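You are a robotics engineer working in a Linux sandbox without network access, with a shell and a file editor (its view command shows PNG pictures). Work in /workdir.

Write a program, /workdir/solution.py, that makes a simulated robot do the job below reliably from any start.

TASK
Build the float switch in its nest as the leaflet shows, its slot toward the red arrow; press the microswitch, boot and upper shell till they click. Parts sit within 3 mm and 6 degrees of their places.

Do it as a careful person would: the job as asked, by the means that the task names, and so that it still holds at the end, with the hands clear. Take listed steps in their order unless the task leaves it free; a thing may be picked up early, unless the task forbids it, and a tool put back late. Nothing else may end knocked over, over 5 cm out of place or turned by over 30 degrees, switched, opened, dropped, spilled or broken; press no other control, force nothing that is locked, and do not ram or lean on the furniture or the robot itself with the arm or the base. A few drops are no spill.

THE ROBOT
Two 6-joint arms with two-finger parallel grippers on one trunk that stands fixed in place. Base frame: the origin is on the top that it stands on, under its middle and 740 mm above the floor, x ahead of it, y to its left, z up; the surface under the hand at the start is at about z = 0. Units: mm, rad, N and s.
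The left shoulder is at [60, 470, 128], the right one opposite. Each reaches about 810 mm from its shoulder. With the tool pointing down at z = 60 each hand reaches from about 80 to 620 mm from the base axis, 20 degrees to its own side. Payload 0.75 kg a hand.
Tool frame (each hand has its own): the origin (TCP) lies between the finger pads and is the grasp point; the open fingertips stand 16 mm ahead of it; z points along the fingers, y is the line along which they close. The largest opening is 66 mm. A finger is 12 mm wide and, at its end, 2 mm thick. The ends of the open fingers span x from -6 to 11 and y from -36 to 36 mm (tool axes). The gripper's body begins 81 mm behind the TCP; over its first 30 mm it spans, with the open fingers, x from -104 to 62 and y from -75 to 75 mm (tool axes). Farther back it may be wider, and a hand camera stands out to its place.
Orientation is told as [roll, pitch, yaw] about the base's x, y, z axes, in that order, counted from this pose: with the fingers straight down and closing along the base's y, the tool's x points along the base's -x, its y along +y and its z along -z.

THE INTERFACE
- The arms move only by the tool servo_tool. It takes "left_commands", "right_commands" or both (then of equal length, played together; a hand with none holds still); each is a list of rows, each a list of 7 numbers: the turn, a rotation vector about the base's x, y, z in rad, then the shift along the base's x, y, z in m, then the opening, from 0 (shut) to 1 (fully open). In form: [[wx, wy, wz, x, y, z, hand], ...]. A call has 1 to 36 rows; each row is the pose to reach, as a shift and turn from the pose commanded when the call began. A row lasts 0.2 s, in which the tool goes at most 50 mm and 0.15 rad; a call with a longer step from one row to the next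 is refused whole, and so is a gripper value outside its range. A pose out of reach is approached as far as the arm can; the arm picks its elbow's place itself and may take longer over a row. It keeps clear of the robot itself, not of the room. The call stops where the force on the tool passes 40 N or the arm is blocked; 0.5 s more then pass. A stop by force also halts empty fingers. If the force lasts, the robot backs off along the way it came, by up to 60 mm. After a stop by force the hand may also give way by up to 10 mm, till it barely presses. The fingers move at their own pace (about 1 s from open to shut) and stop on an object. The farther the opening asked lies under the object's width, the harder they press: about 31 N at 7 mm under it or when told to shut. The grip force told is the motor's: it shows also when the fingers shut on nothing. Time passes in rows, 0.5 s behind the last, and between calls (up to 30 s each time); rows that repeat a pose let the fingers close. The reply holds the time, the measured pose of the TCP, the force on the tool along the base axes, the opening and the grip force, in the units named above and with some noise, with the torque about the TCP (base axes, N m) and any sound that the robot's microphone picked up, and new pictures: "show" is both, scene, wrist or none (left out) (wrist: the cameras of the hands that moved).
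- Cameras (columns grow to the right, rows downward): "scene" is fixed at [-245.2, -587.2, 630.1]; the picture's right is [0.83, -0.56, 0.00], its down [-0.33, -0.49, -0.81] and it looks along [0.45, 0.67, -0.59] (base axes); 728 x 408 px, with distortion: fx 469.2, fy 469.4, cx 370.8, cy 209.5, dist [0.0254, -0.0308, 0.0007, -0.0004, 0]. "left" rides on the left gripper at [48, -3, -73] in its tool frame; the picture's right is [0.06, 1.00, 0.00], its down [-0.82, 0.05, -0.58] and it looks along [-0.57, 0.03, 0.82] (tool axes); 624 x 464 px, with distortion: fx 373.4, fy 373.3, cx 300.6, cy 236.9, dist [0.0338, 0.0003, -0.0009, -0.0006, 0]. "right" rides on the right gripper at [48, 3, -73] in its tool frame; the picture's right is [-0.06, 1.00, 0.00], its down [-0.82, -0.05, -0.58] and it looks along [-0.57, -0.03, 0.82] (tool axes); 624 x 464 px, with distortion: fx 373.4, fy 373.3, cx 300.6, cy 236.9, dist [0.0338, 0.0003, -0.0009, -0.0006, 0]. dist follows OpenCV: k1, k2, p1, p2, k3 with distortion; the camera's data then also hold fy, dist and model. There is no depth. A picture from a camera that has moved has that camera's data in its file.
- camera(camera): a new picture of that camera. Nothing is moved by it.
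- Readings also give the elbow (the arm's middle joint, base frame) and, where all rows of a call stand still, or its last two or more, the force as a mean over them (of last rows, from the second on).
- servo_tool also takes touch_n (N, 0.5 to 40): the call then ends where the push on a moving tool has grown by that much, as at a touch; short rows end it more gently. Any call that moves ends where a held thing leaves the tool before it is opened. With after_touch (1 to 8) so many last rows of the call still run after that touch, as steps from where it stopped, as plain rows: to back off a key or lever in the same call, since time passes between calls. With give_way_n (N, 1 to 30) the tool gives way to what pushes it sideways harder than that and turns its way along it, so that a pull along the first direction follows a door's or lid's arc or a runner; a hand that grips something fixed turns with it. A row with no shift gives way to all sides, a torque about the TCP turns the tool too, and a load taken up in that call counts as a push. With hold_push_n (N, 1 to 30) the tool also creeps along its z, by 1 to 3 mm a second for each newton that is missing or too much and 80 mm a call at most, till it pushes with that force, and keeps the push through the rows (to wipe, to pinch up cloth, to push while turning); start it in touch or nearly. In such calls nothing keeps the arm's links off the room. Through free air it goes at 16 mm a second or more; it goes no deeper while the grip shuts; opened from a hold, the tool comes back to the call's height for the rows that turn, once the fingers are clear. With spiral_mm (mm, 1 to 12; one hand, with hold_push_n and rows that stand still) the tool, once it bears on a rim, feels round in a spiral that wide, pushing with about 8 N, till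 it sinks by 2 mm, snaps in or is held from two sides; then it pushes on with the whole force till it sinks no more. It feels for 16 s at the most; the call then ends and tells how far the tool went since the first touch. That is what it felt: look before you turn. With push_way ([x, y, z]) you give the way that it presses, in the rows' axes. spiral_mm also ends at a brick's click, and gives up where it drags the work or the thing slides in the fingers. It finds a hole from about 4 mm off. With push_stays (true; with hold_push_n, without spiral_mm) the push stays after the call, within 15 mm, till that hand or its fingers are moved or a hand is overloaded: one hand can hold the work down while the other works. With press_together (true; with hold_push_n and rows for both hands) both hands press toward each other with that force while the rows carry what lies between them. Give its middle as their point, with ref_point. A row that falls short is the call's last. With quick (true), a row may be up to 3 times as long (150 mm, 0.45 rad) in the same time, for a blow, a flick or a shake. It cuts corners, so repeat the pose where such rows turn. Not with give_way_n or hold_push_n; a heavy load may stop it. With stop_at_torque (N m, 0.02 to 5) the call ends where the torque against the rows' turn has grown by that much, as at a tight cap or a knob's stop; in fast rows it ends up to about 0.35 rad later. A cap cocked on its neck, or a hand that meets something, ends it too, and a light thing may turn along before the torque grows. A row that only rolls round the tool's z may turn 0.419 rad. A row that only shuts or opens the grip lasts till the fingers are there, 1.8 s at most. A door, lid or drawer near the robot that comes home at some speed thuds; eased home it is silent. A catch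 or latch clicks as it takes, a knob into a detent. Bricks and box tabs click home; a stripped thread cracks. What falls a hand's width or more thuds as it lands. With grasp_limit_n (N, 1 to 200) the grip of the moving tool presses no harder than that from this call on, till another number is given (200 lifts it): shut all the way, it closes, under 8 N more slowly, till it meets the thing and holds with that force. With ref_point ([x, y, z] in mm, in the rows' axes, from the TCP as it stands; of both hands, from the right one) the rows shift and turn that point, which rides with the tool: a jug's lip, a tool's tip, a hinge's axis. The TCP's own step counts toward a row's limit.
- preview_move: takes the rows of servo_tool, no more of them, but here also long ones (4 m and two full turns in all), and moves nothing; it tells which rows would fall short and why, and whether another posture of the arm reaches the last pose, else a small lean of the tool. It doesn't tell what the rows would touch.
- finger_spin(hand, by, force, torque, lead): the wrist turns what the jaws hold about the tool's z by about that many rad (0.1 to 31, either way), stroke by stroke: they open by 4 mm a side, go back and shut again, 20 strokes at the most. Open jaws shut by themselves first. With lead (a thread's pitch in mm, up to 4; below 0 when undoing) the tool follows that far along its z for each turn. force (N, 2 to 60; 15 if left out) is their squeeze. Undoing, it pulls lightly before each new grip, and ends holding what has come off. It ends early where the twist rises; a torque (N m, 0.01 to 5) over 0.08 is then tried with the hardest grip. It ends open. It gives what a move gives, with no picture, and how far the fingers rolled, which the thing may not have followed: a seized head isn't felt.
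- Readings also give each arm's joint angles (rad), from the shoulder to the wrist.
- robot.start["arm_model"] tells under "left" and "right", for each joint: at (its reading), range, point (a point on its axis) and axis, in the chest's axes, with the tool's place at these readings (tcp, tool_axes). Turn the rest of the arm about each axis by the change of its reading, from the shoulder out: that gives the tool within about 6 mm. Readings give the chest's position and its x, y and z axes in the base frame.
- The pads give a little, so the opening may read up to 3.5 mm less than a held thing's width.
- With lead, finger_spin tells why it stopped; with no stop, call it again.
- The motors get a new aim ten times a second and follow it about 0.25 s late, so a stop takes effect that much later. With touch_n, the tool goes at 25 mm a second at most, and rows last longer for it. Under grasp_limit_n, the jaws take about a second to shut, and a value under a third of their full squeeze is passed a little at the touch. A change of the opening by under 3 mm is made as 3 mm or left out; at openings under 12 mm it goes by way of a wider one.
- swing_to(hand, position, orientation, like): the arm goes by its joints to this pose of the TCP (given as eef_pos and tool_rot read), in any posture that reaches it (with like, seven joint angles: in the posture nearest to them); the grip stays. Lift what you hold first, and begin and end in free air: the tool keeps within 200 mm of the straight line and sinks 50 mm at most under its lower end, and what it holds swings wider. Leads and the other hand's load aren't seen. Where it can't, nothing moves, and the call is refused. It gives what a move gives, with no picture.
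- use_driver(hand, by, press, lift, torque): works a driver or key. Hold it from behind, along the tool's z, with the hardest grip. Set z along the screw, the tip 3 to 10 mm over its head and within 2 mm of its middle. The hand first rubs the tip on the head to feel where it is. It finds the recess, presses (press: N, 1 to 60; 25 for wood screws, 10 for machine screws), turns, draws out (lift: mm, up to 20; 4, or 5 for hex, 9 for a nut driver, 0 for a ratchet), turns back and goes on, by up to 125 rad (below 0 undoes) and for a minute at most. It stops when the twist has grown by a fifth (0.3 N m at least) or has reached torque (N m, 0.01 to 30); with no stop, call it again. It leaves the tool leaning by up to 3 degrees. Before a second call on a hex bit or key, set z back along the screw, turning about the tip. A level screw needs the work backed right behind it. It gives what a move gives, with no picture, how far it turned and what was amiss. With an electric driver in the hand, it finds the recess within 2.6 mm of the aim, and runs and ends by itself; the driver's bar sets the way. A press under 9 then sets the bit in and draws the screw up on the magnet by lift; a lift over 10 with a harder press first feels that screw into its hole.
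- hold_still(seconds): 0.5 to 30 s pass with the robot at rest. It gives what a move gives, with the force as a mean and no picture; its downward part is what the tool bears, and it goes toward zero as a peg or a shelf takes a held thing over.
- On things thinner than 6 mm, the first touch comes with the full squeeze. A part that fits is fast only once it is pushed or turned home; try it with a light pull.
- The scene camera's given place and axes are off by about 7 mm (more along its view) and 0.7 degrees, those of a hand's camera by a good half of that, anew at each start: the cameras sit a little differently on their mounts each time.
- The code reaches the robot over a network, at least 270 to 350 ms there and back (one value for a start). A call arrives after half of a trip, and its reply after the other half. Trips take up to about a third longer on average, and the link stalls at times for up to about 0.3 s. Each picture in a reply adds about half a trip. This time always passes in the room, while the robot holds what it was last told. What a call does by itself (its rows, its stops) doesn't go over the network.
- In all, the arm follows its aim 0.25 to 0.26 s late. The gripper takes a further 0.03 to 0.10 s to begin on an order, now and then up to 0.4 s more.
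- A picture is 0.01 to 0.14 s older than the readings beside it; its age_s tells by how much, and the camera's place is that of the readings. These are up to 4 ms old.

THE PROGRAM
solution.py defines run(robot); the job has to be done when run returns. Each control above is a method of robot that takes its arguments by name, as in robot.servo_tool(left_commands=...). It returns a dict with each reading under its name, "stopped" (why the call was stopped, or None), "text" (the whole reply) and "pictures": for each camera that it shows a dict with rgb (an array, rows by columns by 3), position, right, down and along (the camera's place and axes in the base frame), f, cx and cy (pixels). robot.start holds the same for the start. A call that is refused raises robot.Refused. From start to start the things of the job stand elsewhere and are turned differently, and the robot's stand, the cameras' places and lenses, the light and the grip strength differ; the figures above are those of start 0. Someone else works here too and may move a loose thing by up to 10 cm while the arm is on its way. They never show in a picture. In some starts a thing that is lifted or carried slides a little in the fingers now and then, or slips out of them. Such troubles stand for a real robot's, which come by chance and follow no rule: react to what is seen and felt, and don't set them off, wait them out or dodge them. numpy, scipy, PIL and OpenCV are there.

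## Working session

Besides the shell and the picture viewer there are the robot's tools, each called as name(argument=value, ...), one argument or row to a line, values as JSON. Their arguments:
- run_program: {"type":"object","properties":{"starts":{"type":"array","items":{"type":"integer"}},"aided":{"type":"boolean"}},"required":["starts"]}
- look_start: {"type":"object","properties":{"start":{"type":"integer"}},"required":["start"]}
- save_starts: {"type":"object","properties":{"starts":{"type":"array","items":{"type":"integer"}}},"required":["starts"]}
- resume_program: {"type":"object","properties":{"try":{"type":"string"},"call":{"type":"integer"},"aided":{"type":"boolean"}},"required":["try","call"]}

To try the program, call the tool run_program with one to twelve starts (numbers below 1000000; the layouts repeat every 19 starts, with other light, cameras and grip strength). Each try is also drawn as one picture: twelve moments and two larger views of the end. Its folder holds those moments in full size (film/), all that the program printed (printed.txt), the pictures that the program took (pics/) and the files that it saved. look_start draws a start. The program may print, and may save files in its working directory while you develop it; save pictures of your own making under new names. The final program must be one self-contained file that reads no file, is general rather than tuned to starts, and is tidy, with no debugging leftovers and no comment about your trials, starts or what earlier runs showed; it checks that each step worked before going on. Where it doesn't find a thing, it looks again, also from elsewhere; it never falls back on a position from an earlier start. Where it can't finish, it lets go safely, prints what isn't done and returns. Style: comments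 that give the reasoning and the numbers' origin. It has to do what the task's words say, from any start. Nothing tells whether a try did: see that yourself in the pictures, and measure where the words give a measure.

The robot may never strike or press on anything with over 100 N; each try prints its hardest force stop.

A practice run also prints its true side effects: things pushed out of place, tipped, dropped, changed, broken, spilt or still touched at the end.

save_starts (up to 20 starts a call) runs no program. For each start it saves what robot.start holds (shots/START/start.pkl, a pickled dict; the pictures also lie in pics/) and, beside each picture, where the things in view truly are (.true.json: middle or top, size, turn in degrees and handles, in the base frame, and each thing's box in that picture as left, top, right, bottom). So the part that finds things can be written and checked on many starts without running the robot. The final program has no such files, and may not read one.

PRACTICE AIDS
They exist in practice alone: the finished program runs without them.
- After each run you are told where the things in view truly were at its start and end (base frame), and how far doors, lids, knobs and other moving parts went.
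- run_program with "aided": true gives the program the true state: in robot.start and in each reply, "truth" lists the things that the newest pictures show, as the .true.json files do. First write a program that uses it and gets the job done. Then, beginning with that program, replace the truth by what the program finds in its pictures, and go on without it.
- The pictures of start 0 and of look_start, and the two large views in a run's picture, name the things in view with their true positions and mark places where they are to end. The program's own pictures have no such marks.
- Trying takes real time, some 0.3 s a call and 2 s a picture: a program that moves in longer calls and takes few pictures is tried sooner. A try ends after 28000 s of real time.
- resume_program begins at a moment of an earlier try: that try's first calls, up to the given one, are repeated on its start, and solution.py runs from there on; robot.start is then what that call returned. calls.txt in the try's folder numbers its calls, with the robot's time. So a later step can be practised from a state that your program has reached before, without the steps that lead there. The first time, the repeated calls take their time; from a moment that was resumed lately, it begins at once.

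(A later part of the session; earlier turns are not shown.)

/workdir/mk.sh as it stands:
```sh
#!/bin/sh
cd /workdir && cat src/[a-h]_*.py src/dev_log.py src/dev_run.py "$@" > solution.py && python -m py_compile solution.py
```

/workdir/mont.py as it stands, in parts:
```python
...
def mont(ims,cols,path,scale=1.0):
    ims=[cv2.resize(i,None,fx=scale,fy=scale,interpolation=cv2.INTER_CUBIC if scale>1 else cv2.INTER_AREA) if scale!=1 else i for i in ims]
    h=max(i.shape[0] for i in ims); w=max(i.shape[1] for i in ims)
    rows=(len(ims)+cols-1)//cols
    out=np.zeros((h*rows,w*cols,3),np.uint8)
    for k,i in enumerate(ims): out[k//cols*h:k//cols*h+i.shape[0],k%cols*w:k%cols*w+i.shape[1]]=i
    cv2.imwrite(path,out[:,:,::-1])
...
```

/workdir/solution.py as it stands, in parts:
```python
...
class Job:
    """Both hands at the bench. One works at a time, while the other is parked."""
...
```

```bash
cd /workdir && cat src/c_arm.py src/dev_log.py src/dev_run.py src/x_drag.py
```

```text
# ---------------------------------------------------------------- the arms

JOINTS = [0, 1, 3, 4, 5, 6]        # the third of the seven readings is no joint
DOWN = np.diag([-1.0, 1.0, -1.0])  # the tool's axes at roll = pitch = yaw = 0
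FULL_OPENING = 66.0
# preview_move finds the robot's body in the way outside these angles of the first joint, less 0.02.
SWIVEL = (-1.0, 1.325)
# For each joint, measured in free moves and by pressing on the table: the angle by which it sags and that by which
# friction holds it back, each as a constant and per lever (see Arm.levers), and its stiffness in N mm per rad.
SAG = np.array([[0, 2.4, 0, 1.4, 0, 0], [0, -15.9, -6.5, -21, 0, 0]]) / 1000
FRICTION = np.array([[2.7, 4.2, 7.0, 2.6, 3.6, 2.7], [0, 9.1, 0, 0, 0, 0]]) / 1000
STIFFNESS = np.array([200, 185, 480, 37, 74, 37]) * 1000.0


def tool_turn(yaw=0.0, lean=(0.0, 0.0)):
    """The tool's axes, pointing down, turned by yaw and then leant about the base's x and y."""
    return turn([*lean, 0]) @ turn(UP * yaw) @ DOWN


def eased(steps):
    """Shares of a move up to 1 that start and end gently, none larger than 1 / steps."""
    count = int(1.6 * steps) + 1
    shares = np.arange(1, count + 1) / count
    return shares - 0.1 * np.sin(2 * np.pi * shares)


class Arm:
    """One arm. q are the motors' angles; the true angles differ by errors that Scene estimates.
    Moves are worked out joint by joint, since each joint sags and sticks in its own way."""

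    # How large the errors may be: the joints' offsets (which put the hand 2 to 6 degrees off), the camera's
    # turn and shift on its mount (0.35 degrees, 5 mm), and each joint's flex per lever of the hand's weight.
    DOUBT = np.array([0.04] * 6 + [0.006] * 3 + [5] * 3 + [0.001] + [0.02] * 4 + [0.001])

    def __init__(self, robot, side):
        self.robot, self.side, self.sign = robot, side, 1 if side == 'left' else -1
        start, model = robot.start, robot.start['arm_model'][side]
        chest = pose(start['chest position'], squared_up(start['chest axes']))
        self.home = np.array(model['at'])[JOINTS]
        self.limits = np.array(model['range'])[JOINTS] + [0.1, -0.1]
        self.limits[0] = SWIVEL
        self.limits[3, :], self.limits[4, 0] = (-1.5, 1.5), 0.3  # clear of the wrist's singular, straight posture
        self.limits[2, 0] = 0.3  # and of the stretched one, where the elbow loses its say
        self.pivots = apply(chest, np.array(model['point'])[JOINTS])
        self.axes = np.array([chest[:3, :3] @ axis / norm(axis) for axis in np.array(model['axis'])[JOINTS]])
        self.home_tool = chest @ pose(model['tcp'], squared_up(model['tool_axes']))
        self.errors, self.slop = np.zeros(len(self.DOUBT)), np.zeros(6)
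        # For each joint: command - angle = constant + sag * lever + friction * direction, learnt as it goes.
        self.lag = np.c_[SAG.T, np.ones(6)]
        self.lag_doubt = np.array([np.diag([0.003, 0.002, 0.12]) ** 2] * 6)
        self.command, self.command_known, self.aimed_opening = None, False, FULL_OPENING
        self.table_tone, self.load, self.heard = None, None, ''
        self.read(start)
        camera = start['pictures'][side]
        axes = squared_up([camera[key] for key in ('right', 'down', 'along')])
        self.mount = inv(self.chain(self.q)[0]) @ pose(camera['position'], axes)

    def chain(self, angles):
        """The tool's pose, and each joint's axis and pivot, at these angles."""
        R, p, axes, pivots = np.eye(3), np.zeros(3), np.empty((6, 3)), np.empty((6, 3))
        for k, change in enumerate(angles - self.home):
            axes[k], pivots[k] = R @ self.axes[k], R @ self.pivots[k] + p
            R = R @ turn(self.axes[k] * change)
            p = pivots[k] - R @ self.pivots[k]
        return pose(p, R) @ self.home_tool, axes, pivots

    def levers(self, angles):
        """The lever that the hand's weight, taken to lie in the gripper's body, has on each joint, in units of 300 mm."""
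        T, axes, pivots = self.chain(angles)
        return -cross(axes, apply(T, [-20, 0, -110]) - pivots)[:, 2] / 300

    def inverse(self, T, angles):
        """Newton's method from angles to the ones that give the pose T; None if there are none."""
        for _ in range(25):
            now, axes, pivots = self.chain(angles)
            change = np.linalg.solve(np.c_[axes, cross(axes, now[:3, 3] - pivots)].T, step_to(T, now))
            angles = angles + change * min(1, 0.4 / max(abs(change).max(), 1e-9))
            if abs(change).max() < 1e-4:
                return angles
        return None

    def true_angles(self, q):
        return q + self.errors[:6] + self.errors[12:] * self.levers(q + self.errors[:6])

    def tool(self, q=None):
        """Where the tool truly is, or would be at the motor angles q."""
        return self.chain(self.true_angles(self.q if q is None else q) + self.slop)[0]

    def camera_mount(self):
        return nudged(self.mount, self.errors[6:12])

    def solve(self, T, near=None, spare=0.0):
        """Motor angles that truly put the tool at T, or None where it can't get to with spare rad in hand."""
        if near is None:
            # Start elbow up and swivelled toward the wrist, which lies 200 mm behind the tool and reaches 615 mm.
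            wrist = apply(T, [0, 0, -200]) - self.pivots[1]
            swivel = np.arctan2(-self.sign * wrist[1], wrist[0])
            if norm(wrist) > 615 or swivel > SWIVEL[1] + 0.15:
                return None
            near = np.r_[swivel, 0.3, 1.6, 0, 1.2, 0]
            near[5] = turn_of(inv(self.chain(near)[0]) @ T)[2] * np.sign(self.axes[5] @ self.home_tool[:3, 2])
        angles = self.inverse(T, near)
        if angles is None:
            return None
        q = angles - self.slop - self.errors[:6] - self.errors[12:] * self.levers(angles)
        return q if ((q > self.limits[:, 0] + spare) & (q < self.limits[:, 1] - spare)).all() else None

    def solve_near(self, T, q, beyond):
        """Like solve, for a small move from q that may pass the limits by beyond rad, as they have some in hand."""
        q = self.solve(T, q + self.errors[:6], -beyond)
        if q is None:
            raise Trouble(f'the {self.side} arm has no straight way there')
        return q

    def read(self, reply):
        roll, pitch, yaw = reply[self.side + '_tool_rot']
        T = pose(reply[self.side + '_eef_pos'], turn([0, 0, yaw]) @ turn([0, pitch, 0]) @ turn([roll, 0, 0]) @ DOWN)
        # The pose is told more finely than the angles are, but doesn't fix those of a stretched arm.
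        told = np.array(reply[self.side + '_joint angles'])[JOINTS]
        finer = self.inverse(T, told)
        self.q = finer if finer is not None and abs(finer - told).max() < 0.03 else told
        self.reply, self.opening = reply, reply[self.side + '_opening']
        self.heard += str(reply.get('heard', ''))

    def call(self, control, **arguments):
        try:
            self.read(getattr(self.robot, control)(**arguments))
        except self.robot.Refused as refusal:
            raise Trouble(f'the robot refused a move ({refusal})') from refusal

    def swing(self, q):
        """Go by swing_to. It is the one move that leaves the commanded pose known, which rows count from."""
        T = self.chain(q + self.sag(q))[0]
        R = T[:3, :3] @ DOWN
        angles = np.arctan2(R[2, 1], R[2, 2]), -np.arcsin(R[2, 0]), np.arctan2(R[1, 0], R[0, 0])
        self.call('swing_to', hand=self.side, position=T[:3, 3].tolist(), orientation=list(map(float, angles)),
                  like=np.insert(q, 2, 0).tolist())
        self.command, self.command_known = q + self.sag(q), True

    def sag(self, q):
        return self.lag[:, 0] + self.lag[:, 1] * self.levers(q)

    def friction(self, q):
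        return FRICTION[0] + FRICTION[1] * abs(self.levers(q))

    def send(self, commands, look=False):
        """Play joint commands as rows, within servo_tool's 0.15 rad and 50 mm a row and 36 rows a call."""
        rows = [self.command]
        for goal in commands:
            start, step = rows[-1], step_to(self.chain(goal)[0], self.chain(rows[-1])[0])
            count = int(max(norm(step[:3]) / 0.14, norm(step[3:]) / 45)) + 1
            rows += [start + (goal - start) * (k + 1) / count for k in range(count)]
        for first in range(1, len(rows), 36):
            batch, origin = rows[first:first + 36], self.chain(self.command)[0]
            steps = [step_to(self.chain(row)[0], origin) / [1, 1, 1, 1000, 1000, 1000] for row in batch]
            played = [[*map(float, step), float(self.aimed_opening) / FULL_OPENING] for step in steps]
            show = 'wrist' if look and first + 36 >= len(rows) else 'none'
            self.call('servo_tool', show=show, **{self.side + '_commands': played})
            self.command = batch[-1]
            if self.reply['stopped'] or 'out of reach' in self.reply['text']:
                # The commanded pose has become the measured one, from which the arm may have sagged since.
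                self.command, self.command_known = self.q + self.sag(self.q) / 2, False
                raise Trouble(f"the {self.side} arm stopped short: {self.reply['stopped'] or 'out of reach'}")

    def lead(self, q, ways):
        """The command that drags each joint to q against its friction, coming this way."""
        return q + self.sag(q) + self.lag[:, 2] * self.friction(q) * ways

    def follow(self, path, look=False, free=True, press=0.0):
        """Take the motors through a list of angles, pressing down with press N on the way. At the end the
        command goes back to the middle of the band in which friction holds each joint, so that it rests.
        Only a move through free air tells how the joints lag."""
        steps = np.diff(np.vstack([self.q, *path]), axis=0)
        ways = np.sign(steps) * (abs(steps).sum(0) > 0.0006)  # under half an encoder step, a joint is left alone
        commands = [self.lead(q, way) + (self.push(q, press) if press else 0) for q, way in zip(path, ways)]
        self.send(commands + [commands[-1]] * 2 + [self.lead(path[-1], 0)], look)  # two rows let the arm catch up
        if free and self.command_known:
            self.learn(path[-1], ways[-1], abs(steps).sum(0).max())

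    def learn(self, goal, ways, distance):
        """One Kalman step per joint on how far it fell short. Joints stop with a scatter of 0.002 rad,
        and the farther the arm has gone, the less holds of what was learnt before."""
        for k, (lever, way, friction) in enumerate(zip(self.levers(goal), ways, self.friction(goal))):
            doubt, slope = self.lag_doubt[k], np.array([1, lever, way * friction])
            doubt[0, 0] += 0.0005 ** 2 + (0.003 * min(distance, 1)) ** 2
            gain = doubt @ slope / (slope @ doubt @ slope + 0.002 ** 2) * abs(way)
            self.lag[k] += gain * np.clip(goal[k] - self.q[k], -0.02, 0.02)
            doubt -= np.outer(gain, slope @ doubt)

    def line(self, goal, stride, start=None):
        """Angles along the straight line from the angles start to the pose goal, about stride mm apart."""
        path = [self.q if start is None else start]
        origin = self.tool(path[0])
        step = step_to(goal, origin)
        for share in eased(max(norm(step[3:]) / stride, norm(step[:3]) / 0.1)):
            path.append(self.solve_near(nudged(origin, step * share), path[-1], 0.012))
        return path[1:]

    def go(self, goal, stride=5.0, look=False, free=True):
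        """Go straight to a pose, at stride mm a row."""
        self.follow(self.line(goal, stride), look, free)

    def push(self, q, force):
        """How far beyond the angles q the soft joints must be aimed for the fingertips to press down with force N."""
        T, axes, pivots = self.chain(self.true_angles(q))
        return -cross(axes, apply(T, TIP) - pivots)[:, 2] * force / STIFFNESS

    def jaws(self, opening, look=False):
        self.aimed_opening = float(np.clip(opening, 0, FULL_OPENING))
        self.send([self.command] * 2, look)


import pickle, time, traceback, copy
np.set_printoptions(linewidth=220, suppress=True, precision=1)
class Logged:
    def __init__(s, robot):
        s._r, s.start, s.Refused, s.log, s.tag = robot, robot.start, robot.Refused, [], ''
        s.log.append(dict(name='start', kw={}, o=s.strip(robot.start), tag=''))
    def strip(s, o):
        o = dict(o); o['pictures'] = {k: {a: b for a, b in p.items() if a != 'rgb'} for k, p in o.get('pictures', {}).items()}; return o
    def __getattr__(s, name):
        def call(**kw):
            e = dict(name=name, kw=copy.deepcopy(kw), o=None, tag=s.tag); s.log.append(e)
            o = getattr(s._r, name)(**kw); e['o'] = s.strip(o); s.last = o; return o
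        return call
    def save(s): pickle.dump(s.log, open('log.pkl', 'wb'))
TRUTH = {'lower float shell': LOWER, 'ballast weight': WEIGHT, 'ball cage': CAGE, 'steel ball': BALL, 'microswitch': SWITCH, 'cable boot': BOOT, 'upper float shell': UPPER}
def truth(o):
    t = o.get('truth', []); t = t['things'] if isinstance(t, dict) else t
    return {TRUTH[a['name']]: a for a in t if a['name'] in TRUTH}
_follow = Arm.follow
def follow(self, path, look=False, free=True, press=0):
    lag = self.lag.copy(); q0 = self.q
    r = _follow(self, path, look, free, press)
    steps = np.diff(np.vstack([q0, *path]), axis=0)
    if hasattr(self.robot, 'log'): self.robot.log[-1]['move'] = dict(side=self.side, q0=q0, goal=path[-1], q=self.q, lag=lag, ways=np.sign(steps[-1]) * (abs(steps).sum(0) > .0006), last=steps[-1], n=len(path), free=free)
    return r
Arm.follow = follow
DEG = np.array([57.3] * 3 + [1] * 3)
TRACE = []
def trace(*a):
    TRACE.append((f'{len(LOG[0].log) - 1:4d} ' if LOG else '') + ' '.join(str(np.array(x)) if isinstance(x, list) and x and isinstance(x[0], float) else str(x) for x in a).replace('np.float64', '').replace('np.float32', ''))
    if VERBOSE: print(TRACE[-1])
VERBOSE = False
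LOG = []
def mark(tag):
    if LOG: LOG[0].tag = tag
_settle = EdgeFit.settle
def settle(self, *a, **k):
    r = _settle(self, *a, **k)
    if LOG: LOG[0].log[-1].setdefault('fits', []).append((getattr(self, 'name', None), self.T, self.score))
    return r
EdgeFit.settle = settle
_init = EdgeFit.__init__
def init(self, picture, mesh, *a, **k):
    _init(self, picture, mesh, *a, **k); self.name = next((p.name for p in ORDER + [NEST] if p.mesh is mesh), None)
EdgeFit.__init__ = init
import io, os, glob
class Saver(pickle.Pickler):
    def persistent_id(s, o):
        if isinstance(o, type) and o.__module__ == __name__: return ('class', o.__name__)
        if isinstance(o, Part): return ('part', o.name)
        if isinstance(o, Logged): return ('robot', 0)
        if isinstance(o, Picture) or isinstance(o, dict) and 'pictures' in o: return ('none', 0)
class Loader(pickle.Unpickler):
    def persistent_load(s, k):
        return globals()[k[1]] if k[0] == 'class' else next(p for p in ORDER + [NEST, LEAFLET] if p.name == k[1]) if k[0] == 'part' else LOG[0] if k[0] == 'robot' and LOG else None
_shift = Job.shift
def shift(self, *a, **k):
    if LOG: Saver(open('state_%d_%.1f.pkl' % (len(LOG[0].log) - 1, LOG[0].last['clock']), 'wb')).dump(self)
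    return _shift(self, *a, **k)
Job.shift = shift
_calibrate, _job_init = Job.calibrate, Job.__init__
def job_init(self, robot):
    robot.last = start = robot.start
    if start['clock'] < 1: return _job_init(self, robot)
    for f in sorted(glob.glob('/workdir/runs/*/state_*.pkl'))[::-1]:
        if abs(float(f.split('_')[-1][:-4]) - start['clock']) < 3:
            job = Loader(open(f, 'rb')).load()
            if all(norm(h.chain(h.q)[0][:3, 3] - start[h.side + '_eef_pos']) < 3 for h in job.hands if h.load is None and h.side in start['pictures']):
                trace('RESUMED', f); self.__dict__.update(job.__dict__); self.resumed = True
                for h in self.hands: h.heard = ''; h.read(start); h.command_known = True
                return
    raise GiveUp('no saved state')
Job.__init__ = job_init
Job.calibrate = lambda self: None if getattr(self, 'resumed', 0) else _calibrate(self)
_run = run
def run(robot):
    robot = Logged(robot); LOG.append(robot); t0 = time.process_time()
    try: _run(robot)
    except Exception: traceback.print_exc(limit=-3); trace(traceback.format_exc())
    trace('END cpu', round(time.process_time() - t0), 'clock', robot.last['clock'], 'pics', sum(len(e['o']['pictures']) for e in robot.log if e['o']))
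    robot.save(); open('trace.txt', 'w').write('\n'.join(TRACE) + '\n'); print(TRACE[-1])


# dev experiment: drag each part once, at a forced lean, before it is built in
_plan, _drags, DRAGGED, RNG = Planner.plan, Planner.drags, set(), np.random.default_rng()
def plan(self, clear_away=False):
    T = self.bench.things[self.part].pose
    if self.part not in DRAGGED and not clear_away:
        DRAGGED.add(self.part)
        for lean in RNG.permutation([-52, -46, -39, 39, 32, 25] if self.part not in (LOWER, UPPER) else [25, 32, 39, 46, 32, 39, -39]):
            ms = [m for m in _drags(self, T) if abs(np.degrees(np.arcsin((T @ m.grip)[2, 0])) - lean) < 2 and self.strain(m.arm, T @ m.grip, T @ m.grip) < 2]
            RNG.shuffle(ms)
            for m in ms[:25]:
                back = -(T @ m.grip)[:2, 2]; back /= norm(back)
                spots = [s for s in self.spots(T) if 70 < norm(s[1] - T[:2, 3]) < 160 and (s[1] - T[:2, 3]) @ back > 0.6 * norm(s[1] - T[:2, 3])]
                self.drags = lambda T: [m]
                move = self.drag(T, spots[:4])
                del self.drags
                if move:
                    trace('EXPERIMENT drag', self.part.name, 'lean', lean, 'width', round(move.width), 'from', apply(T, self.part.middle), 'to', apply(move.goal, self.part.middle))
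                    return move
    return _plan(self, clear_away)
Planner.plan = plan
```

```bash
cd /workdir && ls -d runs/*_start{11,30,49,68,87} 2>/dev/null; for d in runs/*_start{11,30,49,68}; do [ -f $d/trace.txt ] && { echo "== $d"; grep -n -E -B4 -A3 "on top" $d/trace.txt | cut -c1-200 | tail -22; }; done | tail -90; echo; for d in runs/038* runs/039*; do echo "== $d"; grep -A8 "EXPERIMENT drag.*shell" $d/trace.txt | cut -c1-200; done | head -90
```

```text
runs/008_start11
runs/013_start11
runs/014_start11
runs/014_start30
runs/015_start30
runs/016_start30
runs/017_start30
runs/018_start11
runs/022_start49
runs/023_start68
runs/036_start11
runs/037_start30
runs/041_start87
== runs/014_start11
268- 191     ball in cage 0.066 0.84 -0.7 -1.0
269- 191 MOVE upper shell right [ 150. -300.   -0.] tilt 47 cost 3.3 at [   7.9 -135.8   -0. ]
270- 193     locate upper shell 0.98 0.77 [ 0.4  0.  -0.2 -0.6  0.8  0.5]
271- 193    off [  0.2  -0.   -0.  -37.    9.5 -32.3]
272: 196    on top [ 1.   0.3 -0.7  1.8  3.6  1.2] [ 3.9 -4.5  9.5]
273- 198    dragged [ 1.2  1.2 -0.8 -3.2  6.3  0. ] [-2.8  4.6 13.9]
274- 200     locate upper shell 0.08 0.97 [ 0.2 -0.1  2.   2.5 -2.1  0.7]
275- 200     instead (0.24, 0.65, array([  0. ,  -0. ,  26.6,   8.4, -32.9,  -0. ]))
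== runs/018_start11
1-   0 RESUMED /workdir/runs/014_start11/state_191_620.8.pkl
2-   0 MOVE upper shell right [ 150. -300.   -0.] tilt 39 cost 6.5 at [   7.9 -135.8   -0. ]
3-   1     locate upper shell 0.96 0.94 [ 0.3 -0.   0.  -0.6  0.3  0.5]
4-   1    off [  0.   -0.   -0.1 -32.1   7.8 -38.1]
5:   4    on top [ 0.9  0.4 -0.8  1.6  3.3  3.5] [ 6.5 -4.8 16. ]
6-   7    dragged [ 1.1  0.4 -1.   1.5  6.   3. ] [0.7 2.2 1.4]
7-   9     locate upper shell 0.1 0.97 [-0.1 -0.4  3.8 -6.8 -3.2 -0.5]
8-   9     instead (0.62, 0.95, array([  0. ,  -0. ,   6.5,  35.2, -38.6,  -0. ]))
== runs/036_start11
313- 227     sight lower shell 0.69 0.47 [-0.2 -0.  -0.1 -0.   0.2 -0.1]
314- 227 MOVE upper shell right [ 150. -300.   -0.] tilt 39 cost 6.5 at [   7.5 -136.2   -0. ]
315- 228     locate upper shell 0.95 0.94 [ 0.3  0.  -0.  -0.9  0.3  0.5]
316- 228    off [  0.1  -0.1  -0.3 -31.4   7.3 -38.5]
317: 231    on top [ 1.1  0.4 -0.6  1.4  3.6  3.7] [ 4.2 -4.6 16.4]
318- 234    dragged [ 1.2  0.4 -0.6  1.8  4.9  3.4] [ 0.7  2.7 -2.3]
319- 236     locate upper shell 0.0 0.97 [-0.1 -0.3  2.2 -3.5 -1.5 -0.1]
320- 236     instead ((0.61), (0.97), array([ -0. ,  -0. ,  -3.4,  35.4, -38.4,  -0. ]))
== runs/014_start30
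261- 185     ball in cage 0.075 0.95 -1.2 -2.0
262- 185 MOVE upper shell right [ 150. -300.   -0.] tilt 47 cost 3.2 at [   8.5 -135.9   -0. ]
263- 187     locate upper shell 0.99 0.71 [ 0.3  0.1 -0.2 -0.5  1.   0.7]
264- 187    off [  0.6   0.1  -0.2 -36.5  10.6 -32. ]
265: 190    on top [ 1.   0.1 -0.7  1.8  2.8  0.6] [ 3.3 -5.   8.9]
266- 192    dragged [ 0.1 -0.2 -0.1  1.  -0.8 -6.1] [-4.1 -2.  -0.7]
267- 194     locate upper shell 0.0 0.97 [0.  0.  0.  1.2 1.9 0.4]
268- 194     instead None
--
291- 257   found upper shell 0.37 0.93 [  32.1 -167.6    0. ] [0. 0. 1.] [] []
292- 257 MOVE upper shell right [ 150. -300.   -0.] tilt 40 cost 2.7 at [  34.1 -167.5   -0. ]
293- 258     locate upper shell 0.98 0.8 [ 0.1  0.1  0.1 -0.3 -0.1  0.2]
294- 258    off [ -0.3   0.1  -0.1 -30.9   7.9 -38. ]
295: 261    on top [ 0.9  0.6 -0.5  2.   3.   3. ] [ 7.6 -3.8 18.8]
296- 263    dragged [ 1.8  1.1 -0.9 -2.3  9.7  2.3] [-5.5  7.2 19. ]
297- 265     locate upper shell 0.27 0.96 [ 0.1  0.1 -2.1 -0.3  0.6  0.3]
298- 265     instead None
== runs/016_start30
1-   0 RESUMED /workdir/runs/014_start30/state_185_579.1.pkl
2-   0 MOVE upper shell right [ 150. -300.   -0.] tilt 47 cost 3.2 at [   8.5 -135.9   -0. ]
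3-   2     locate upper shell 0.99 0.71 [ 0.4  0.1 -0.2 -0.4  1.   0.8]
4-   2    off [  0.6   0.1  -0.3 -36.3  11.3 -32.1]
5:   5    on top [ 0.9  0.3 -0.7  1.7  3.1  1.4] [ 1.3 -9.  11.5]
6-   8    dragged [ 0.7  0.5 -0.9  2.9  3.6 -2.8] [ 5.3  4.  -6.6]
7-  10     locate upper shell 0.01 0.97 [ 0.  -0.  -0.6  4.1 -0.5  1.7]
8-  10     instead None
--
14-  29   found upper shell 0.64 0.98 [  11.5 -135.5    0. ] [0. 0. 1.] [] []
15-  29 MOVE upper shell right [ 150. -300.   -0.] tilt 47 cost 3.2 at [  10.3 -136.5   -0. ]
16-  30     locate upper shell 0.98 0.7 [ 0.1  0.1  0.2 -0.5 -0.5  0.2]
17-  30    off [ -0.2   0.2   0.4 -36.7   9.3 -34. ]
18:  33    on top [ 0.5  0.4 -0.4  1.8  2.8  0.4] [ 2.2 -2.6  7.5]
19-  35    dragged [ 0.3  0.7 -0.4  2.3  4.4 -0.4] [ 1.5  3.7 -2.3]
20-  37     locate upper shell 0.05 0.97 [ 0.  -0.  -5.1  5.1  1.1  1. ]
21-  37     instead (0.54, 0.99, array([  0. ,  -0. , -23.3,  41.3, -65.8,  -0. ]))
== runs/017_start30
1-   0 RESUMED /workdir/runs/016_start30/state_0_579.1.pkl
2-   0 MOVE upper shell right [ 150. -300.   -0.] tilt 39 cost 6.4 at [   8.5 -135.9   -0. ]
3-   1     locate upper shell 0.98 0.93 [ 0.2  0.1  0.  -0.9  0.4  0.6]
4-   1    off [ -0.1   0.1  -0.1 -31.2   8.3 -38.5]
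5:   4    on top [ 1.1  0.4 -0.5  1.7  3.5  3. ] [ 2.1 -8.8 15.6]
6-   7    dragged [ 1.5  0.3 -0.5  3.   5.2  2.9] [-0.8  2.5  1.7]
7-   9     locate upper shell 0.09 0.97 [-0.1 -0.5  2.1 -3.2 -2.3  0.6]
8-   9     instead (0.59, 0.99, array([ -0. ,   0. ,  -3.5,  37.4, -38.6,  -0. ]))
== runs/037_start30
285- 218     sight lower shell 0.77 0.47 [ 0.   0.1  0.2  0.   0.2 -0.1]
286- 218 MOVE upper shell right [ 150. -300.   -0.] tilt 39 cost 6.5 at [   7.9 -136.5   -0. ]
287- 219     locate upper shell 0.98 0.93 [ 0.1  0.   0.1 -0.6 -0.1  0.5]
288- 219    off [  0.2   0.1  -0.1 -30.8   8.3 -38. ]
289: 222    on top [ 1.2  0.5 -0.8  1.4  3.8  3.3] [ 6.4  0.3 16.8]
290- 225    dragged [ 1.6  0.4 -0.7  1.7  6.9  3.1] [0.4 4.2 0.3]
291- 227     locate upper shell 0.0 0.97 [-0.2 -0.4  0.8 -3.1 -3.   0.3]
292- 227     instead ((0.61), (0.99), array([ -0. ,   0. ,  -3.5,  35.2, -36. ,  -0. ]))
== runs/022_start49
256- 183     sight lower shell 0.75 0.45 [-0.1 -0.  -0.1  0.4 -0.2 -0.1]
257- 183 MOVE upper shell right [ 150. -300.    0.] tilt 39 cost 6.4 at [   7.7 -136.     0. ]
258- 184     locate upper shell 0.97 0.93 [ 0.1  0.   0.  -0.2  0.4  0.8]
259- 184    off [  0.2  -0.1   0.1 -31.6   8.4 -38. ]
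260: 187    on top [ 1.   0.2 -0.5  0.9  2.9  3.3] [ 5.6 -3.  15.3]
261- 190    dragged [ 1.2  0.1 -0.5  1.9  4.7  3.2] [-0.6  1.1  0.3]
262- 192     locate upper shell 0.0 0.97 [-0.2 -0.2  3.8 -6.  -3.3 -0.7]
263- 192     instead ((0.64), (0.98), array([  0. ,   0. ,   6.5,  35.2, -38.5,  -0. ]))

== runs/038_start12
  38 EXPERIMENT drag lower shell lean 32 width 0 from [286.  367.8   7.5] to [240.  300.    7.5]
  38 MOVE lower shell left [240. 300.   0.] tilt 32 cost 4.9 at [286.  367.8   0. ]
  39     locate lower shell 0.79 0.79 [ 0.2 -0.2 -0.   1.5  1.   0.1]
  39    off [  0.3   0.1   0.4  25.   14.8 -42.5]
  42    on top 0.0 0 [-0.  -0.2  0.1 -0.4 -0.5 -4.1] [-4.5  4.8  2.4]
  43    dragged 0.0 [ 0.5  0.1  0.5 -0.5  0.5 -6.4] [ 0.3  3.6 -4.4]
  45     locate lower shell 0.27 0.99 [ 0.1  1.6  1.  -4.2  3.9 -6.2]
  45     instead ((0.48), (0.71), array([  0. ,   0. ,   2.2, -12.9, -17.2,  -0. ]))
  45     ball 0.86 [1.4 1.2 0. ]
--
 246 EXPERIMENT drag upper shell lean 39 width 0 from [ 196.  -124.7   15.5] to [ 270.  -120.    15.5]
 246 MOVE upper shell right [ 270. -120.   -0.] tilt 39 cost 2.7 at [ 196.  -124.7   -0. ]
 248     locate upper shell 0.99 0.84 [-0.1 -0.1  0.1 -0.4  0.  -0.3]
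 248    off [ -0.1   0.2   0.1 -26.8  15.  -36.7]
 251    on top 0.0 0 [ 0.8  0.2 -0.4  2.8  1.8  3.1] [ 5.8  0.4 10.7]
 252    dragged 0.0 [ 0.6  0.3 -0.2  1.6  2.8  3.7] [ 1.3 -0.8 -0.5]
 254     locate upper shell 0.2 0.9 [ 0.1 -0.4  0.1 -0.9 -1.2 -0.2]
 254     instead ((0.68), (0.99), array([-0. , -0. , -0.6, 16.4,  8.9, -0. ]))
 256     sight nest 0.84 0.28 [ 0.2  0.1  0.1  0.1 -0.1 -0.1]
== runs/038_start18
  38 EXPERIMENT drag lower shell lean 39 width 0 from [220.7 167.    7.5] to [300.  180.    7.5]
  38 MOVE lower shell left [300. 180.  -0.] tilt 39 cost 2.7 at [220.7 167.   -0. ]
  39     locate lower shell 0.77 0.88 [ 0.2 -0.3  0.   0.2  0.5  0.1]
  39    off [  0.1  -0.1   0.1 -25.8  16.1 -39.3]
  42    on top 0.0 0 [-0.   0.1 -0.1  0.3 -0.5 -4.1] [ 5.8 -6.7 -0.9]
  43    dragged 0.0 [ 0.1  0.4  0.1 -1.5 -2.4 -7.5] [ 1.4 -3.1 -2.1]
  45     locate lower shell 0.4 0.83 [-0.1  0.6  0.1 -4.1 -2.3  0.2]
  45     instead ((0.59), (0.7), array([ 0. , -0. ,  2.8, 22.6,  0.8, -0. ]))
  45     locate weight 0.83 1.0 [-0.1 -0.9  0.1  0.2  0.7 -0.2]
--
 217 EXPERIMENT drag upper shell lean 32 width 0 from [165.4 -99.   15.4] to [ 150.  -180.    15.4]
 217 MOVE upper shell right [ 150.  -180.    -0.1] tilt 32 cost 3.7 at [165.4 -99.   -0.1]
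 219     locate upper shell 0.93 0.57 [-0.2 -0.1 -0.1  0.4 -0.4 -1.2]
 219    off [ -0.    0.   -0.1  -5.8  25.4 -41.7]
 222    on top 0.0 0 [ 1.2 -0.3 -0.2  2.3  2.8  2.2] [3.4 1.4 7.5]
 223    dragged 0.0 [ 1.5 -0.8 -0.1  3.5  4.   3. ] [ 2.2  5.8 -1. ]
 225     locate upper shell 0.63 0.91 [ -0.6   0.1 177.2  -2.6  -2.1  -0.8]
 225     instead ((0.74), (1.0), array([  0. ,  -0. ,  -0.2,   1.3, -16.4,  -0. ]))
 227     sight nest 0.88 0.24 [ 0.1  0.  -0.   0.2 -0.1 -0.2]
== runs/038_start2
  38 EXPERIMENT drag lower shell lean 39 width 0 from [169.4 128.4   7.5] to [180.  210.    7.5]
  38 MOVE lower shell left [180. 210.  -0.] tilt 39 cost 4.2 at [169.4 128.4  -0. ]
  39     locate lower shell 0.79 0.98 [-0.1  0.1  0.1 -0.3 -0.2 -0.5]
  39    off [ -0.1  -0.4  -0.1 -22.  -21.8 -38.1]
  42    on top 0.0 0 [ 0.2 -0.1 -0.   0.3  0.3 -5.2] [-1.7  0.9 -2.9]
  43    dragged 0.0 [ 0.4 -0.6 -0.   1.1 -0.1 -6. ] [ 3.1 -2.5 -4.5]
  45     locate lower shell 0.24 0.87 [-0.2 -0.4  1.6 -0.  10.8 -0.9]
  45     instead ((0.55), (0.76), array([-0. ,  0. , -3.5,  4.8, 26. , -0. ]))
  45     locate weight 0.76 1.0 [ 0.5 -0.1  0.3 -0.7  0.6  0.5]
--
 226 EXPERIMENT drag upper shell lean 39 width 0 from [157.  -16.6  15.6] to [150.   60.   15.6]
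 226 MOVE upper shell left [150.   60.    0.1] tilt 39 cost 3.0 at [157.  -16.5   0.1]
 228     locate upper shell 0.99 0.88 [ 0.2  0.3 -0.  -0.  -0.2 -0.5]
 228    off [ -0.5   0.3  -0.   -9.2 -32.8 -38. ]
 231    on top 0.0 0 [-1.5 -0.1  0.3  1.3 -3.9  3.4] [ 2.5 -3.7  6.2]
 232    dragged 0.0 [-1.7 -0.1  0.2  0.5 -4.8  3.3] [ 0.7 -7.3 -1.4]
 234     locate upper shell 0.28 0.85 [ 0.2  0.   0.1  1.5 -6.8  1.2]
 234     instead ((0.7), (1.0), array([ 0. , -0. , -1.1, -2.9, 18.2, -0. ]))
 234     in place weight 0.67 [-0.   0.1 -0.6 -0.7 -0.7  0.1]
== runs/038_start7
  51 EXPERIMENT drag lower shell lean 32 width 0 from [289.6 198.2   7.5] to [300.  120.    7.5]
  51 MOVE lower shell left [300. 120.  -0.] tilt 32 cost 3.7 at [289.6 198.2  -0. ]
  53     locate lower shell 0.22 0.88 [-0.1  0.1  0.  -3.6  1.4 -0.4]
  53     instead ((0.5), (0.75), array([  0. ,  -0.1,   0.7,  46. , -30.4,   0. ]))
  53 TROUBLE the lower shell lies elsewhere than was thought
  53 MOVE lower shell left into nest tilt 0 cost 6.4 at [336. 170.  -0.]
  54     locate lower shell 0.75 0.96 [-0.2  0.1 -0.1  0.  -0.1 -0.3]
  54    off [ -0.    0.1   0.   -1.9  -0.8 -50. ]
  55     locate lower shell 0.68 1.0 [-0.1 -0.1 -0.   0.  -0.3 -0.5]
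--
 250 EXPERIMENT drag upper shell lean 32 width 0 from [ 125.1 -162.3   15.5] to [ 150.  -240.    15.5]
 250 MOVE upper shell right [ 150. -240.   -0.] tilt 32 cost 2.7 at [ 125.1 -162.3   -0. ]
 251     locate upper shell 0.99 0.81 [-0.  -0.1 -0.1  0.1  0.1 -0.6]
 251    off [ -0.2   0.2   0.2 -14.   23.5 -42.6]
 254    on top 0.0 0 [ 1.2 -0.2 -0.2  1.1  3.6  2.2] [ 0.7 -6.2 15.7]
 255    dragged 0.0 [ 1.4 -0.6 -0.   2.4  5.3  3.2] [3.2 3.5 1.9]
 257     locate upper shell 0.38 0.82 [ 0.1 -0.1  0.1 -0.1 -4.7 -0.5]
 257     instead ((0.68), (0.99), array([  0. ,  -0. ,  -3.4,   6.7, -19.9,  -0. ]))
 258     sight nest 0.95 0.26 [-0.1 -0.  -0.   0.   0.2 -0.1]
== runs/039_start9
  31 EXPERIMENT drag upper shell lean 32 width 0 from [ 187.6 -236.6   15.5] to [ 240.  -180.    15.5]
  31 MOVE upper shell right [ 240. -180.   -0.] tilt 32 cost 2.2 at [ 187.6 -236.6   -0. ]
  33     locate upper shell 0.99 0.87 [ 0.1  0.1  0.   0.  -0.3  0.2]
  33    off [ -0.1   0.1   0.   -6.1 -27.  -42.7]
  36    on top 0.0 0 [ 0.7 -0.4 -0.1  1.1  3.6  2.4] [ 3.5  8.4 16.7]
  37    dragged 0.0 [ 0.7  0.1 -0.1 -2.5  4.9  2.8] [-4.  -1.   2.5]
  39     locate upper shell 0.32 0.87 [ -1.3  -2.3 177.5  -1.2   8.9   8. ]
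  39     instead ((0.42), (0.58), array([-0. ,  0. , -0.9, 19.1, 15.7, -0. ]))
  40     locate upper shell 0.22 1.0 [ 0.8 -0.5 -1.4  4.3  6.4  0.4]
```

```bash
cd /workdir && ls runs/041_start87/pics | sed -n 100,175p | tr '\n' ' '; ls runs/041_start87/film; grep -n -A32 "def drag" tmp/src_037/f_plan.py; grep -n -A22 "def drag" tmp/src_037/g_hand.py; cat mont.py
```

```text
092_right.png 093_right.json 093_right.png 095_right.json 095_right.png 098_right.json 098_right.png 099_right.json 099_right.png 100_right.json 100_right.png 102_right.json 102_right.png 103_right.json 103_right.png 104_right.json 104_right.png 105_right.json 105_right.png 106_right.json 106_right.png 107_right.json 107_right.png 113_right.json 113_right.png 117_left.json 117_left.png 118_left.json 118_left.png 119_left.json 119_left.png 122_left.json 122_left.png 123_left.json 123_left.png 129_left.json 129_left.png 133_right.json 133_right.png 134_right.json 134_right.png 135_right.json 135_right.png 141_right.json 141_right.png 142_right.json 142_right.png 143_right.json 143_right.png 144_right.json 144_right.png 145_right.json 145_right.png 147_right.json 147_right.png 148_right.json 148_right.png 149_right.json 149_right.png 154_right.json 154_right.png 155_right.json 155_right.png 157_right.json 157_right.png 158_right.json 158_right.png 161_right.json 161_right.png 162_right.json 162_right.png 163_right.json 163_right.png 164_right.json 164_right.png 167_right.json 00_0s.png
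01_38s.png
02_105s.png
03_182s.png
04_296s.png
05_416s.png
06_645s.png
07_897s.png
08_1110s.png
09_1300s.png
10_1607s.png
11_1871s.png
186:    def drag(self, T, spots):
187-        """Beside the trunk a hand gets to a part only leaning away from it, and its jaws may then not close
188-        across the part. It can still press its shut fingertips on the part's top and draw it to a free spot."""
189-        part, moves, middle = self.part, [], apply(T, self.part.middle)
190-        low, skin = cKDTree(self.points[self.points[:, 2] < 2 * middle[2]]), apply(T, part.skin[::4])
191-
192-        def clear(tool, shift):
193-            return all(min(room(self.points, pose(step) @ tool, 0)) > 6 and low.query(skin + step)[0].min() > 5
194-                       for step in np.linspace(0, 1, 20)[1:, None] * shift)
195-        alongs = (0, 30, -30) if part in (LOWER, UPPER) else (0,)
196-        for arm, lean, along in product(self.arms, np.radians([25, 32, 39, 46, 52]), alongs):
197-            # It leans square to the first joint's limit, and about the jaws' line, so that the pads touch.
198-            R = turn(UP * arm.sign * (np.pi / 2 - SWIVEL[1])) @ tool_turn(0, (0, lean))
199-            tool = pose(middle * [1, 1, 2] + along * T[:3, 0] - R @ TIP, R)
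200-            strain = self.strain(arm, tool, tool @ pose(-UP * self.BACK))
201-            if strain is not None:
202-                moves.append(Move(arm, part, inv(T) @ tool, 0, 40, strain + 4 * lean + abs(along) / 20))
203-        nearest = sorted((spot for _, spot in spots), key=lambda spot: norm(spot - middle[:2]))[:12]
204-        for spot, move in product(nearest, sorted(moves, key=lambda move: move.cost)):
205-            shift = np.r_[spot - middle[:2], 0]
206-            end = pose(shift) @ T @ move.grip
207-            if self.strain(move.arm, end, raised(end, 50)) is not None and clear(T @ move.grip, shift):
208-                return move.to(pose(shift) @ T, 0)
209-        return None
210-
211-    def touch_ball(self):
212-        """The move that has the shut fingertips on top of the ball in its cage."""
213-        moves = []
214-        for arm, spin in product(self.arms, (np.eye(4), HALF_TURN)):
215-            grip = spin @ pose(UP * BALL.size[2], DOWN) @ pose(-TIP)
216-            tool = self.bench.home(BALL) @ grip
217-            strain = self.strain(arm, tool, raised(tool, 30))
218-            moves += [Move(arm, BALL, grip, 0, 40, strain)] * (strain is not None)
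123:    def drag(self, move):
124-        """Draw a part over the table under the shut fingertips."""
125-        part, things = move.part, self.bench.things
126-        self.approach(move, [22])
127-        self.jaws(0)
128-        self.go(raised(self.over_grip(0), -5), 3, free=False)
129-        trace('   on top', step_to(self.tool(), self.over_grip(0)) * DEG, self.reply[self.side + '_force'])
130-        # The fingertips hold on it hardly better than it does on the table; at 15 N its own weight counts for little.
131-        shift = (move.goal - things[part].pose)[:3, 3]
132-        self.follow(self.line(pose(shift) @ self.tool(), 5), free=False, press=15)
133-        trace('   dragged', step_to(self.tool(), move.goal @ move.grip) * DEG, self.reply[self.side + '_force'])
134-        # It may have stayed behind anywhere on the way.
135-        self.bench.note(part, pose(0.7 * shift) @ things[part].pose)
136-        self.bench.lose(part)
137-        self.go(raised(self.tool(), 40))
138-
139-    def pick(self, move):
140-        """Take a part and lift it."""
141-        part, things, grip = move.part, self.bench.things, self.over_grip
142-        self.approach(move, [22, 7, 0])
143-        # A move ends within about 1.5 mm of its aim, unless the hand has met something.
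144-        for _ in range(3):
145-            trace('   grip', step_to(grip(0), self.tool()) * DEG)
import cv2, numpy as np
def mont(ims,cols,path,scale=1.0):
    ims=[cv2.resize(i,None,fx=scale,fy=scale,interpolation=cv2.INTER_CUBIC if scale>1 else cv2.INTER_AREA) if scale!=1 else i for i in ims]
    h=max(i.shape[0] for i in ims); w=max(i.shape[1] for i in ims)
    rows=(len(ims)+cols-1)//cols
    out=np.zeros((h*rows,w*cols,3),np.uint8)
    for k,i in enumerate(ims): out[k//cols*h:k//cols*h+i.shape[0],k%cols*w:k%cols*w+i.shape[1]]=i
    cv2.imwrite(path,out[:,:,::-1])
def plot(series,title='',w=800,h=190,x=None,dots=False):
    im=np.full((h,w,3),255,np.uint8); ys=np.concatenate([np.asarray(s,float) for s in series]); lo,hi=np.nanmin(ys),np.nanmax(ys); hi+=1e-9
    X=[np.arange(len(s)) if x is None else np.asarray(x,float) for s in series]; x0=min(a.min() for a in X); x1=max(a.max() for a in X)+1e-9
    fy=lambda v:h-12-(v-lo)/(hi-lo)*(h-24)
    st=10**np.floor(np.log10((hi-lo)/2)); st*=5 if (hi-lo)/st>15 else 2 if (hi-lo)/st>7 else 1
    for v in np.arange(np.ceil(lo/st)*st,hi,st):
        cv2.line(im,(40,int(fy(v))),(w,int(fy(v))),(220,220,220)); cv2.putText(im,f'{v:.4g}',(0,int(fy(v))+4),0,.4,(0,0,0))
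    for k,(s,xx) in enumerate(zip(series,X)):
        p=np.c_[45+(xx-x0)/(x1-x0)*(w-55),fy(np.asarray(s,float))]; p=p[np.isfinite(p).all(1)].astype(np.int32); c=[(220,0,0),(0,0,220),(0,0,0),(0,160,0),(200,0,200),(220,140,0)][k%6]
        if not dots: cv2.polylines(im,[p],False,c,1,cv2.LINE_AA)
        for u in p: cv2.circle(im,tuple(int(v) for v in u),2 if dots else 1,c,-1)
    cv2.putText(im,f'{title} x:{x0:.3g}..{x1:.3g}',(50,12),0,.45,(0,0,0)); return im
```

```bash
cd /workdir && python - <<'E'
import cv2,glob,json,numpy as np
from mont import mont
fs=[f for f in sorted(glob.glob('runs/041_start87/pics/*.png')) if 197<=int(f.split('/')[-1][:3])<=243]
print([f.split('/')[-1] for f in fs])
ims=[]
for f in fs[:24]:
    im=cv2.imread(f)[:,:,::-1].copy(); cv2.putText(im,f.split('/')[-1],(5,25),0,.9,(255,0,0),2); ims.append(im)
mont(ims,6,'tmp/m87.png',0.45)
E
cat > src/x_stop.py <<'E'


# dev experiment: give up early
Job.TRIES = 4
E
cp solution.py tmp/solution_040_keep.py; cp -r src tmp/src_041; ./mk.sh src/x_stop.py
```

```text
['199_right.png', '200_right.png', '201_right.png', '204_right.png', '206_right.png', '208_right.png', '209_right.png', '210_right.png', '211_right.png', '212_right.png', '213_right.png', '219_right.png', '220_right.png', '221_right.png', '223_right.png', '226_right.png', '227_right.png', '228_right.png', '229_right.png', '230_right.png', '238_right.png', '239_right.png', '240_right.png']
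```

View /workdir/tmp/m87.png

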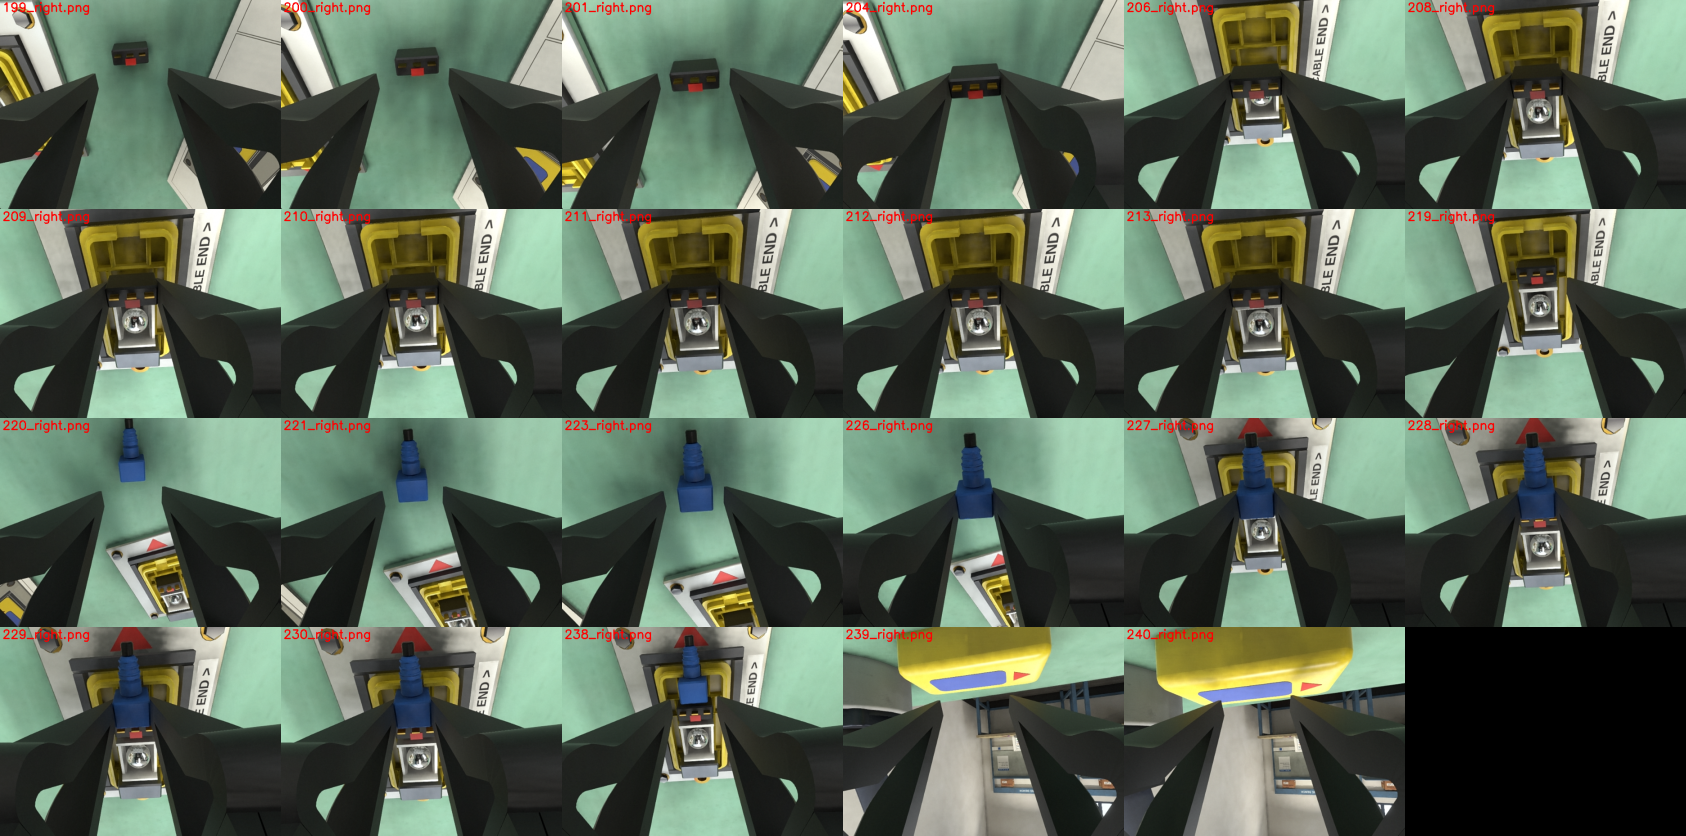

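run_program(
  starts=[87],
  aided=true,
)

```text
start 87: the program ran to its end; ended at 876 s after 261 calls; force stops 0; side effects: none; picture: runs/042_start87/film.png
truly, at the start (base frame, mm): lower float shell middle [340.0, -69.0, 8.0], turned 88.0 degrees; ballast weight middle [198.0, 7.0, 12.0], turned 65.0 degrees; ball cage middle [271.0, 161.0, 11.0], turned -5.0 degrees; steel ball middle [255.0, -90.0, 18.0], turned -41.0 degrees; microswitch middle [145.0, -157.0, 6.0], turned 176.0 degrees; cable boot middle [230.0, -302.0, 11.0], turned -107.0 degrees; upper float shell middle [10.0, -135.0, 16.0], turned -96.0 degrees; float switch leaflet middle [534.0, -91.0, 133.0], turned -100.0 degrees
truly, at the end (base frame, mm): lower float shell middle [239.0, -130.0, 16.0], turned -90.0 degrees; ballast weight middle [240.0, -91.0, 24.0], turned 90.0 degrees; ball cage middle [240.0, -123.0, 23.0], turned 90.0 degrees; steel ball middle [239.0, -124.0, 25.0], turned 49.0 degrees; microswitch middle [240.0, -153.0, 22.0], turned -90.0 degrees; cable boot middle [240.0, -180.0, 23.0], turned -90.0 degrees; upper float shell middle [10.0, -136.0, 16.0], turned -96.0 degrees; float switch leaflet middle [534.0, -91.0, 133.0], turned -100.0 degrees
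Not done, as the upper shell would not go in. Still to go in: upper shell.
 261 END cpu 107 clock 876.1 pics 165
```

```bash
cd /workdir && md5sum solution.py tmp/solution_040.py && grep -n -A40 "MOVE upper" runs/042_start87/trace.txt | cut -c1-200 | head -80; ls runs/042_start87/state*
```

```text
7de4e9bd2c7cbfc2e5c98623d689771d  solution.py
d0f59a1dfe0c169d0d3237b72ea6f9f1  tmp/solution_040.py
289: 192 MOVE upper shell right [ 150. -300.    0.] tilt 52 cost 5.6 at [   7.3 -135.6    0. ]
290- 193     locate upper shell 0.94 0.85 [ 0.1 -0.2  0.1 -0.   0.1  0.1]
291- 193    off [  0.2  -0.1   0.2 -39.3  10.1 -28.2]
292- 196    on top 0.0 0 [ 1.   0.8 -0.5 -1.5  4.   4.2] [1.  0.8 8.3]
293- 199    dragged 0.0 [ 0.5  1.3 -0.2 -3.1  1.8  1.2] [ 1.3  0.8 -7.4]
294- 202     locate upper shell 0.0 0.96 [-0.   0.  11.8  3.9 -3.7  0.7]
295- 202     instead None
296- 203     locate upper shell 0.0 1.0 [0.  0.  0.  4.4 1.7 1.6]
297- 203     instead None
298- 204     locate upper shell 0.0 0.8 [0.  0.  0.  1.4 1.8 1.1]
299- 204     instead None
300- 204     in place cage 0.81 [ 0.2  0.1  0.6  0.1 -0.2  0.3]
301- 225   found upper shell 0.76 0.99 [   6.9 -135.5    0. ] [0. 0. 1.] [0.2] []
302: 225 MOVE upper shell right [ 150. -300.   -0.] tilt 52 cost 5.6 at [   6.9 -135.8   -0. ]
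303- 226     locate upper shell 0.94 0.81 [ 0.1 -0.2  0.1  0.1 -0.1  0.1]
304- 226    off [  0.2  -0.2   0.4 -37.6   9.2 -29.8]
305- 229    on top 0.0 0 [ 1.6  0.9 -0.4 -1.2  4.9  4. ] [-2.7 -2.2 13.2]
306- 232    dragged 0.0 [ 1.3  1.3 -0.1 -1.7  3.7  0.4] [ 3.4  2.3 -6.4]
307- 235     locate upper shell 0.0 0.97 [-0.  -0.  13.5  3.9 -2.8  1.1]
308- 235     instead None
309- 236     locate upper shell 0.0 1.0 [ 0.   0.   0.  -0.8 -2.6 -0.2]
310- 236     instead None
311- 237     locate upper shell 0.0 0.8 [ 0.   0.   0.   4.7 -0.6 -0.6]
312- 237     instead None
313- 237     in place cage 0.8 [ 0.2  0.1  0.7 -0.  -0.4  0.3]
314- 260   found upper shell 0.67 0.9 [   9.2 -135.5    0. ] [0. 0. 1.] [0.2] []
315- 260 Traceback (most recent call last):
316-  File "solution.py", line 2051, in run
317-    job.build()
318-    ~~~~~~~~~^^
319-  File "solution.py", line 2021, in build
320-    raise GiveUp(f"the {part.name} {'would not go in' if part in self.bench.things else 'was not found'}")
321-<run_path>.GiveUp: the upper shell would not go in
322-
323- 261 END cpu 107 clock 876.1 pics 165
runs/042_start87/state_100_321.8.pkl
runs/042_start87/state_116_369.2.pkl
runs/042_start87/state_128_405.4.pkl
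runs/042_start87/state_140_458.6.pkl
runs/042_start87/state_154_505.3.pkl
runs/042_start87/state_174_567.5.pkl
runs/042_start87/state_192_609.6.pkl
runs/042_start87/state_225_728.8.pkl
runs/042_start87/state_38_126.6.pkl
runs/042_start87/state_50_189.3.pkl
runs/042_start87/state_68_238.1.pkl
runs/042_start87/state_87_284.2.pkl
```

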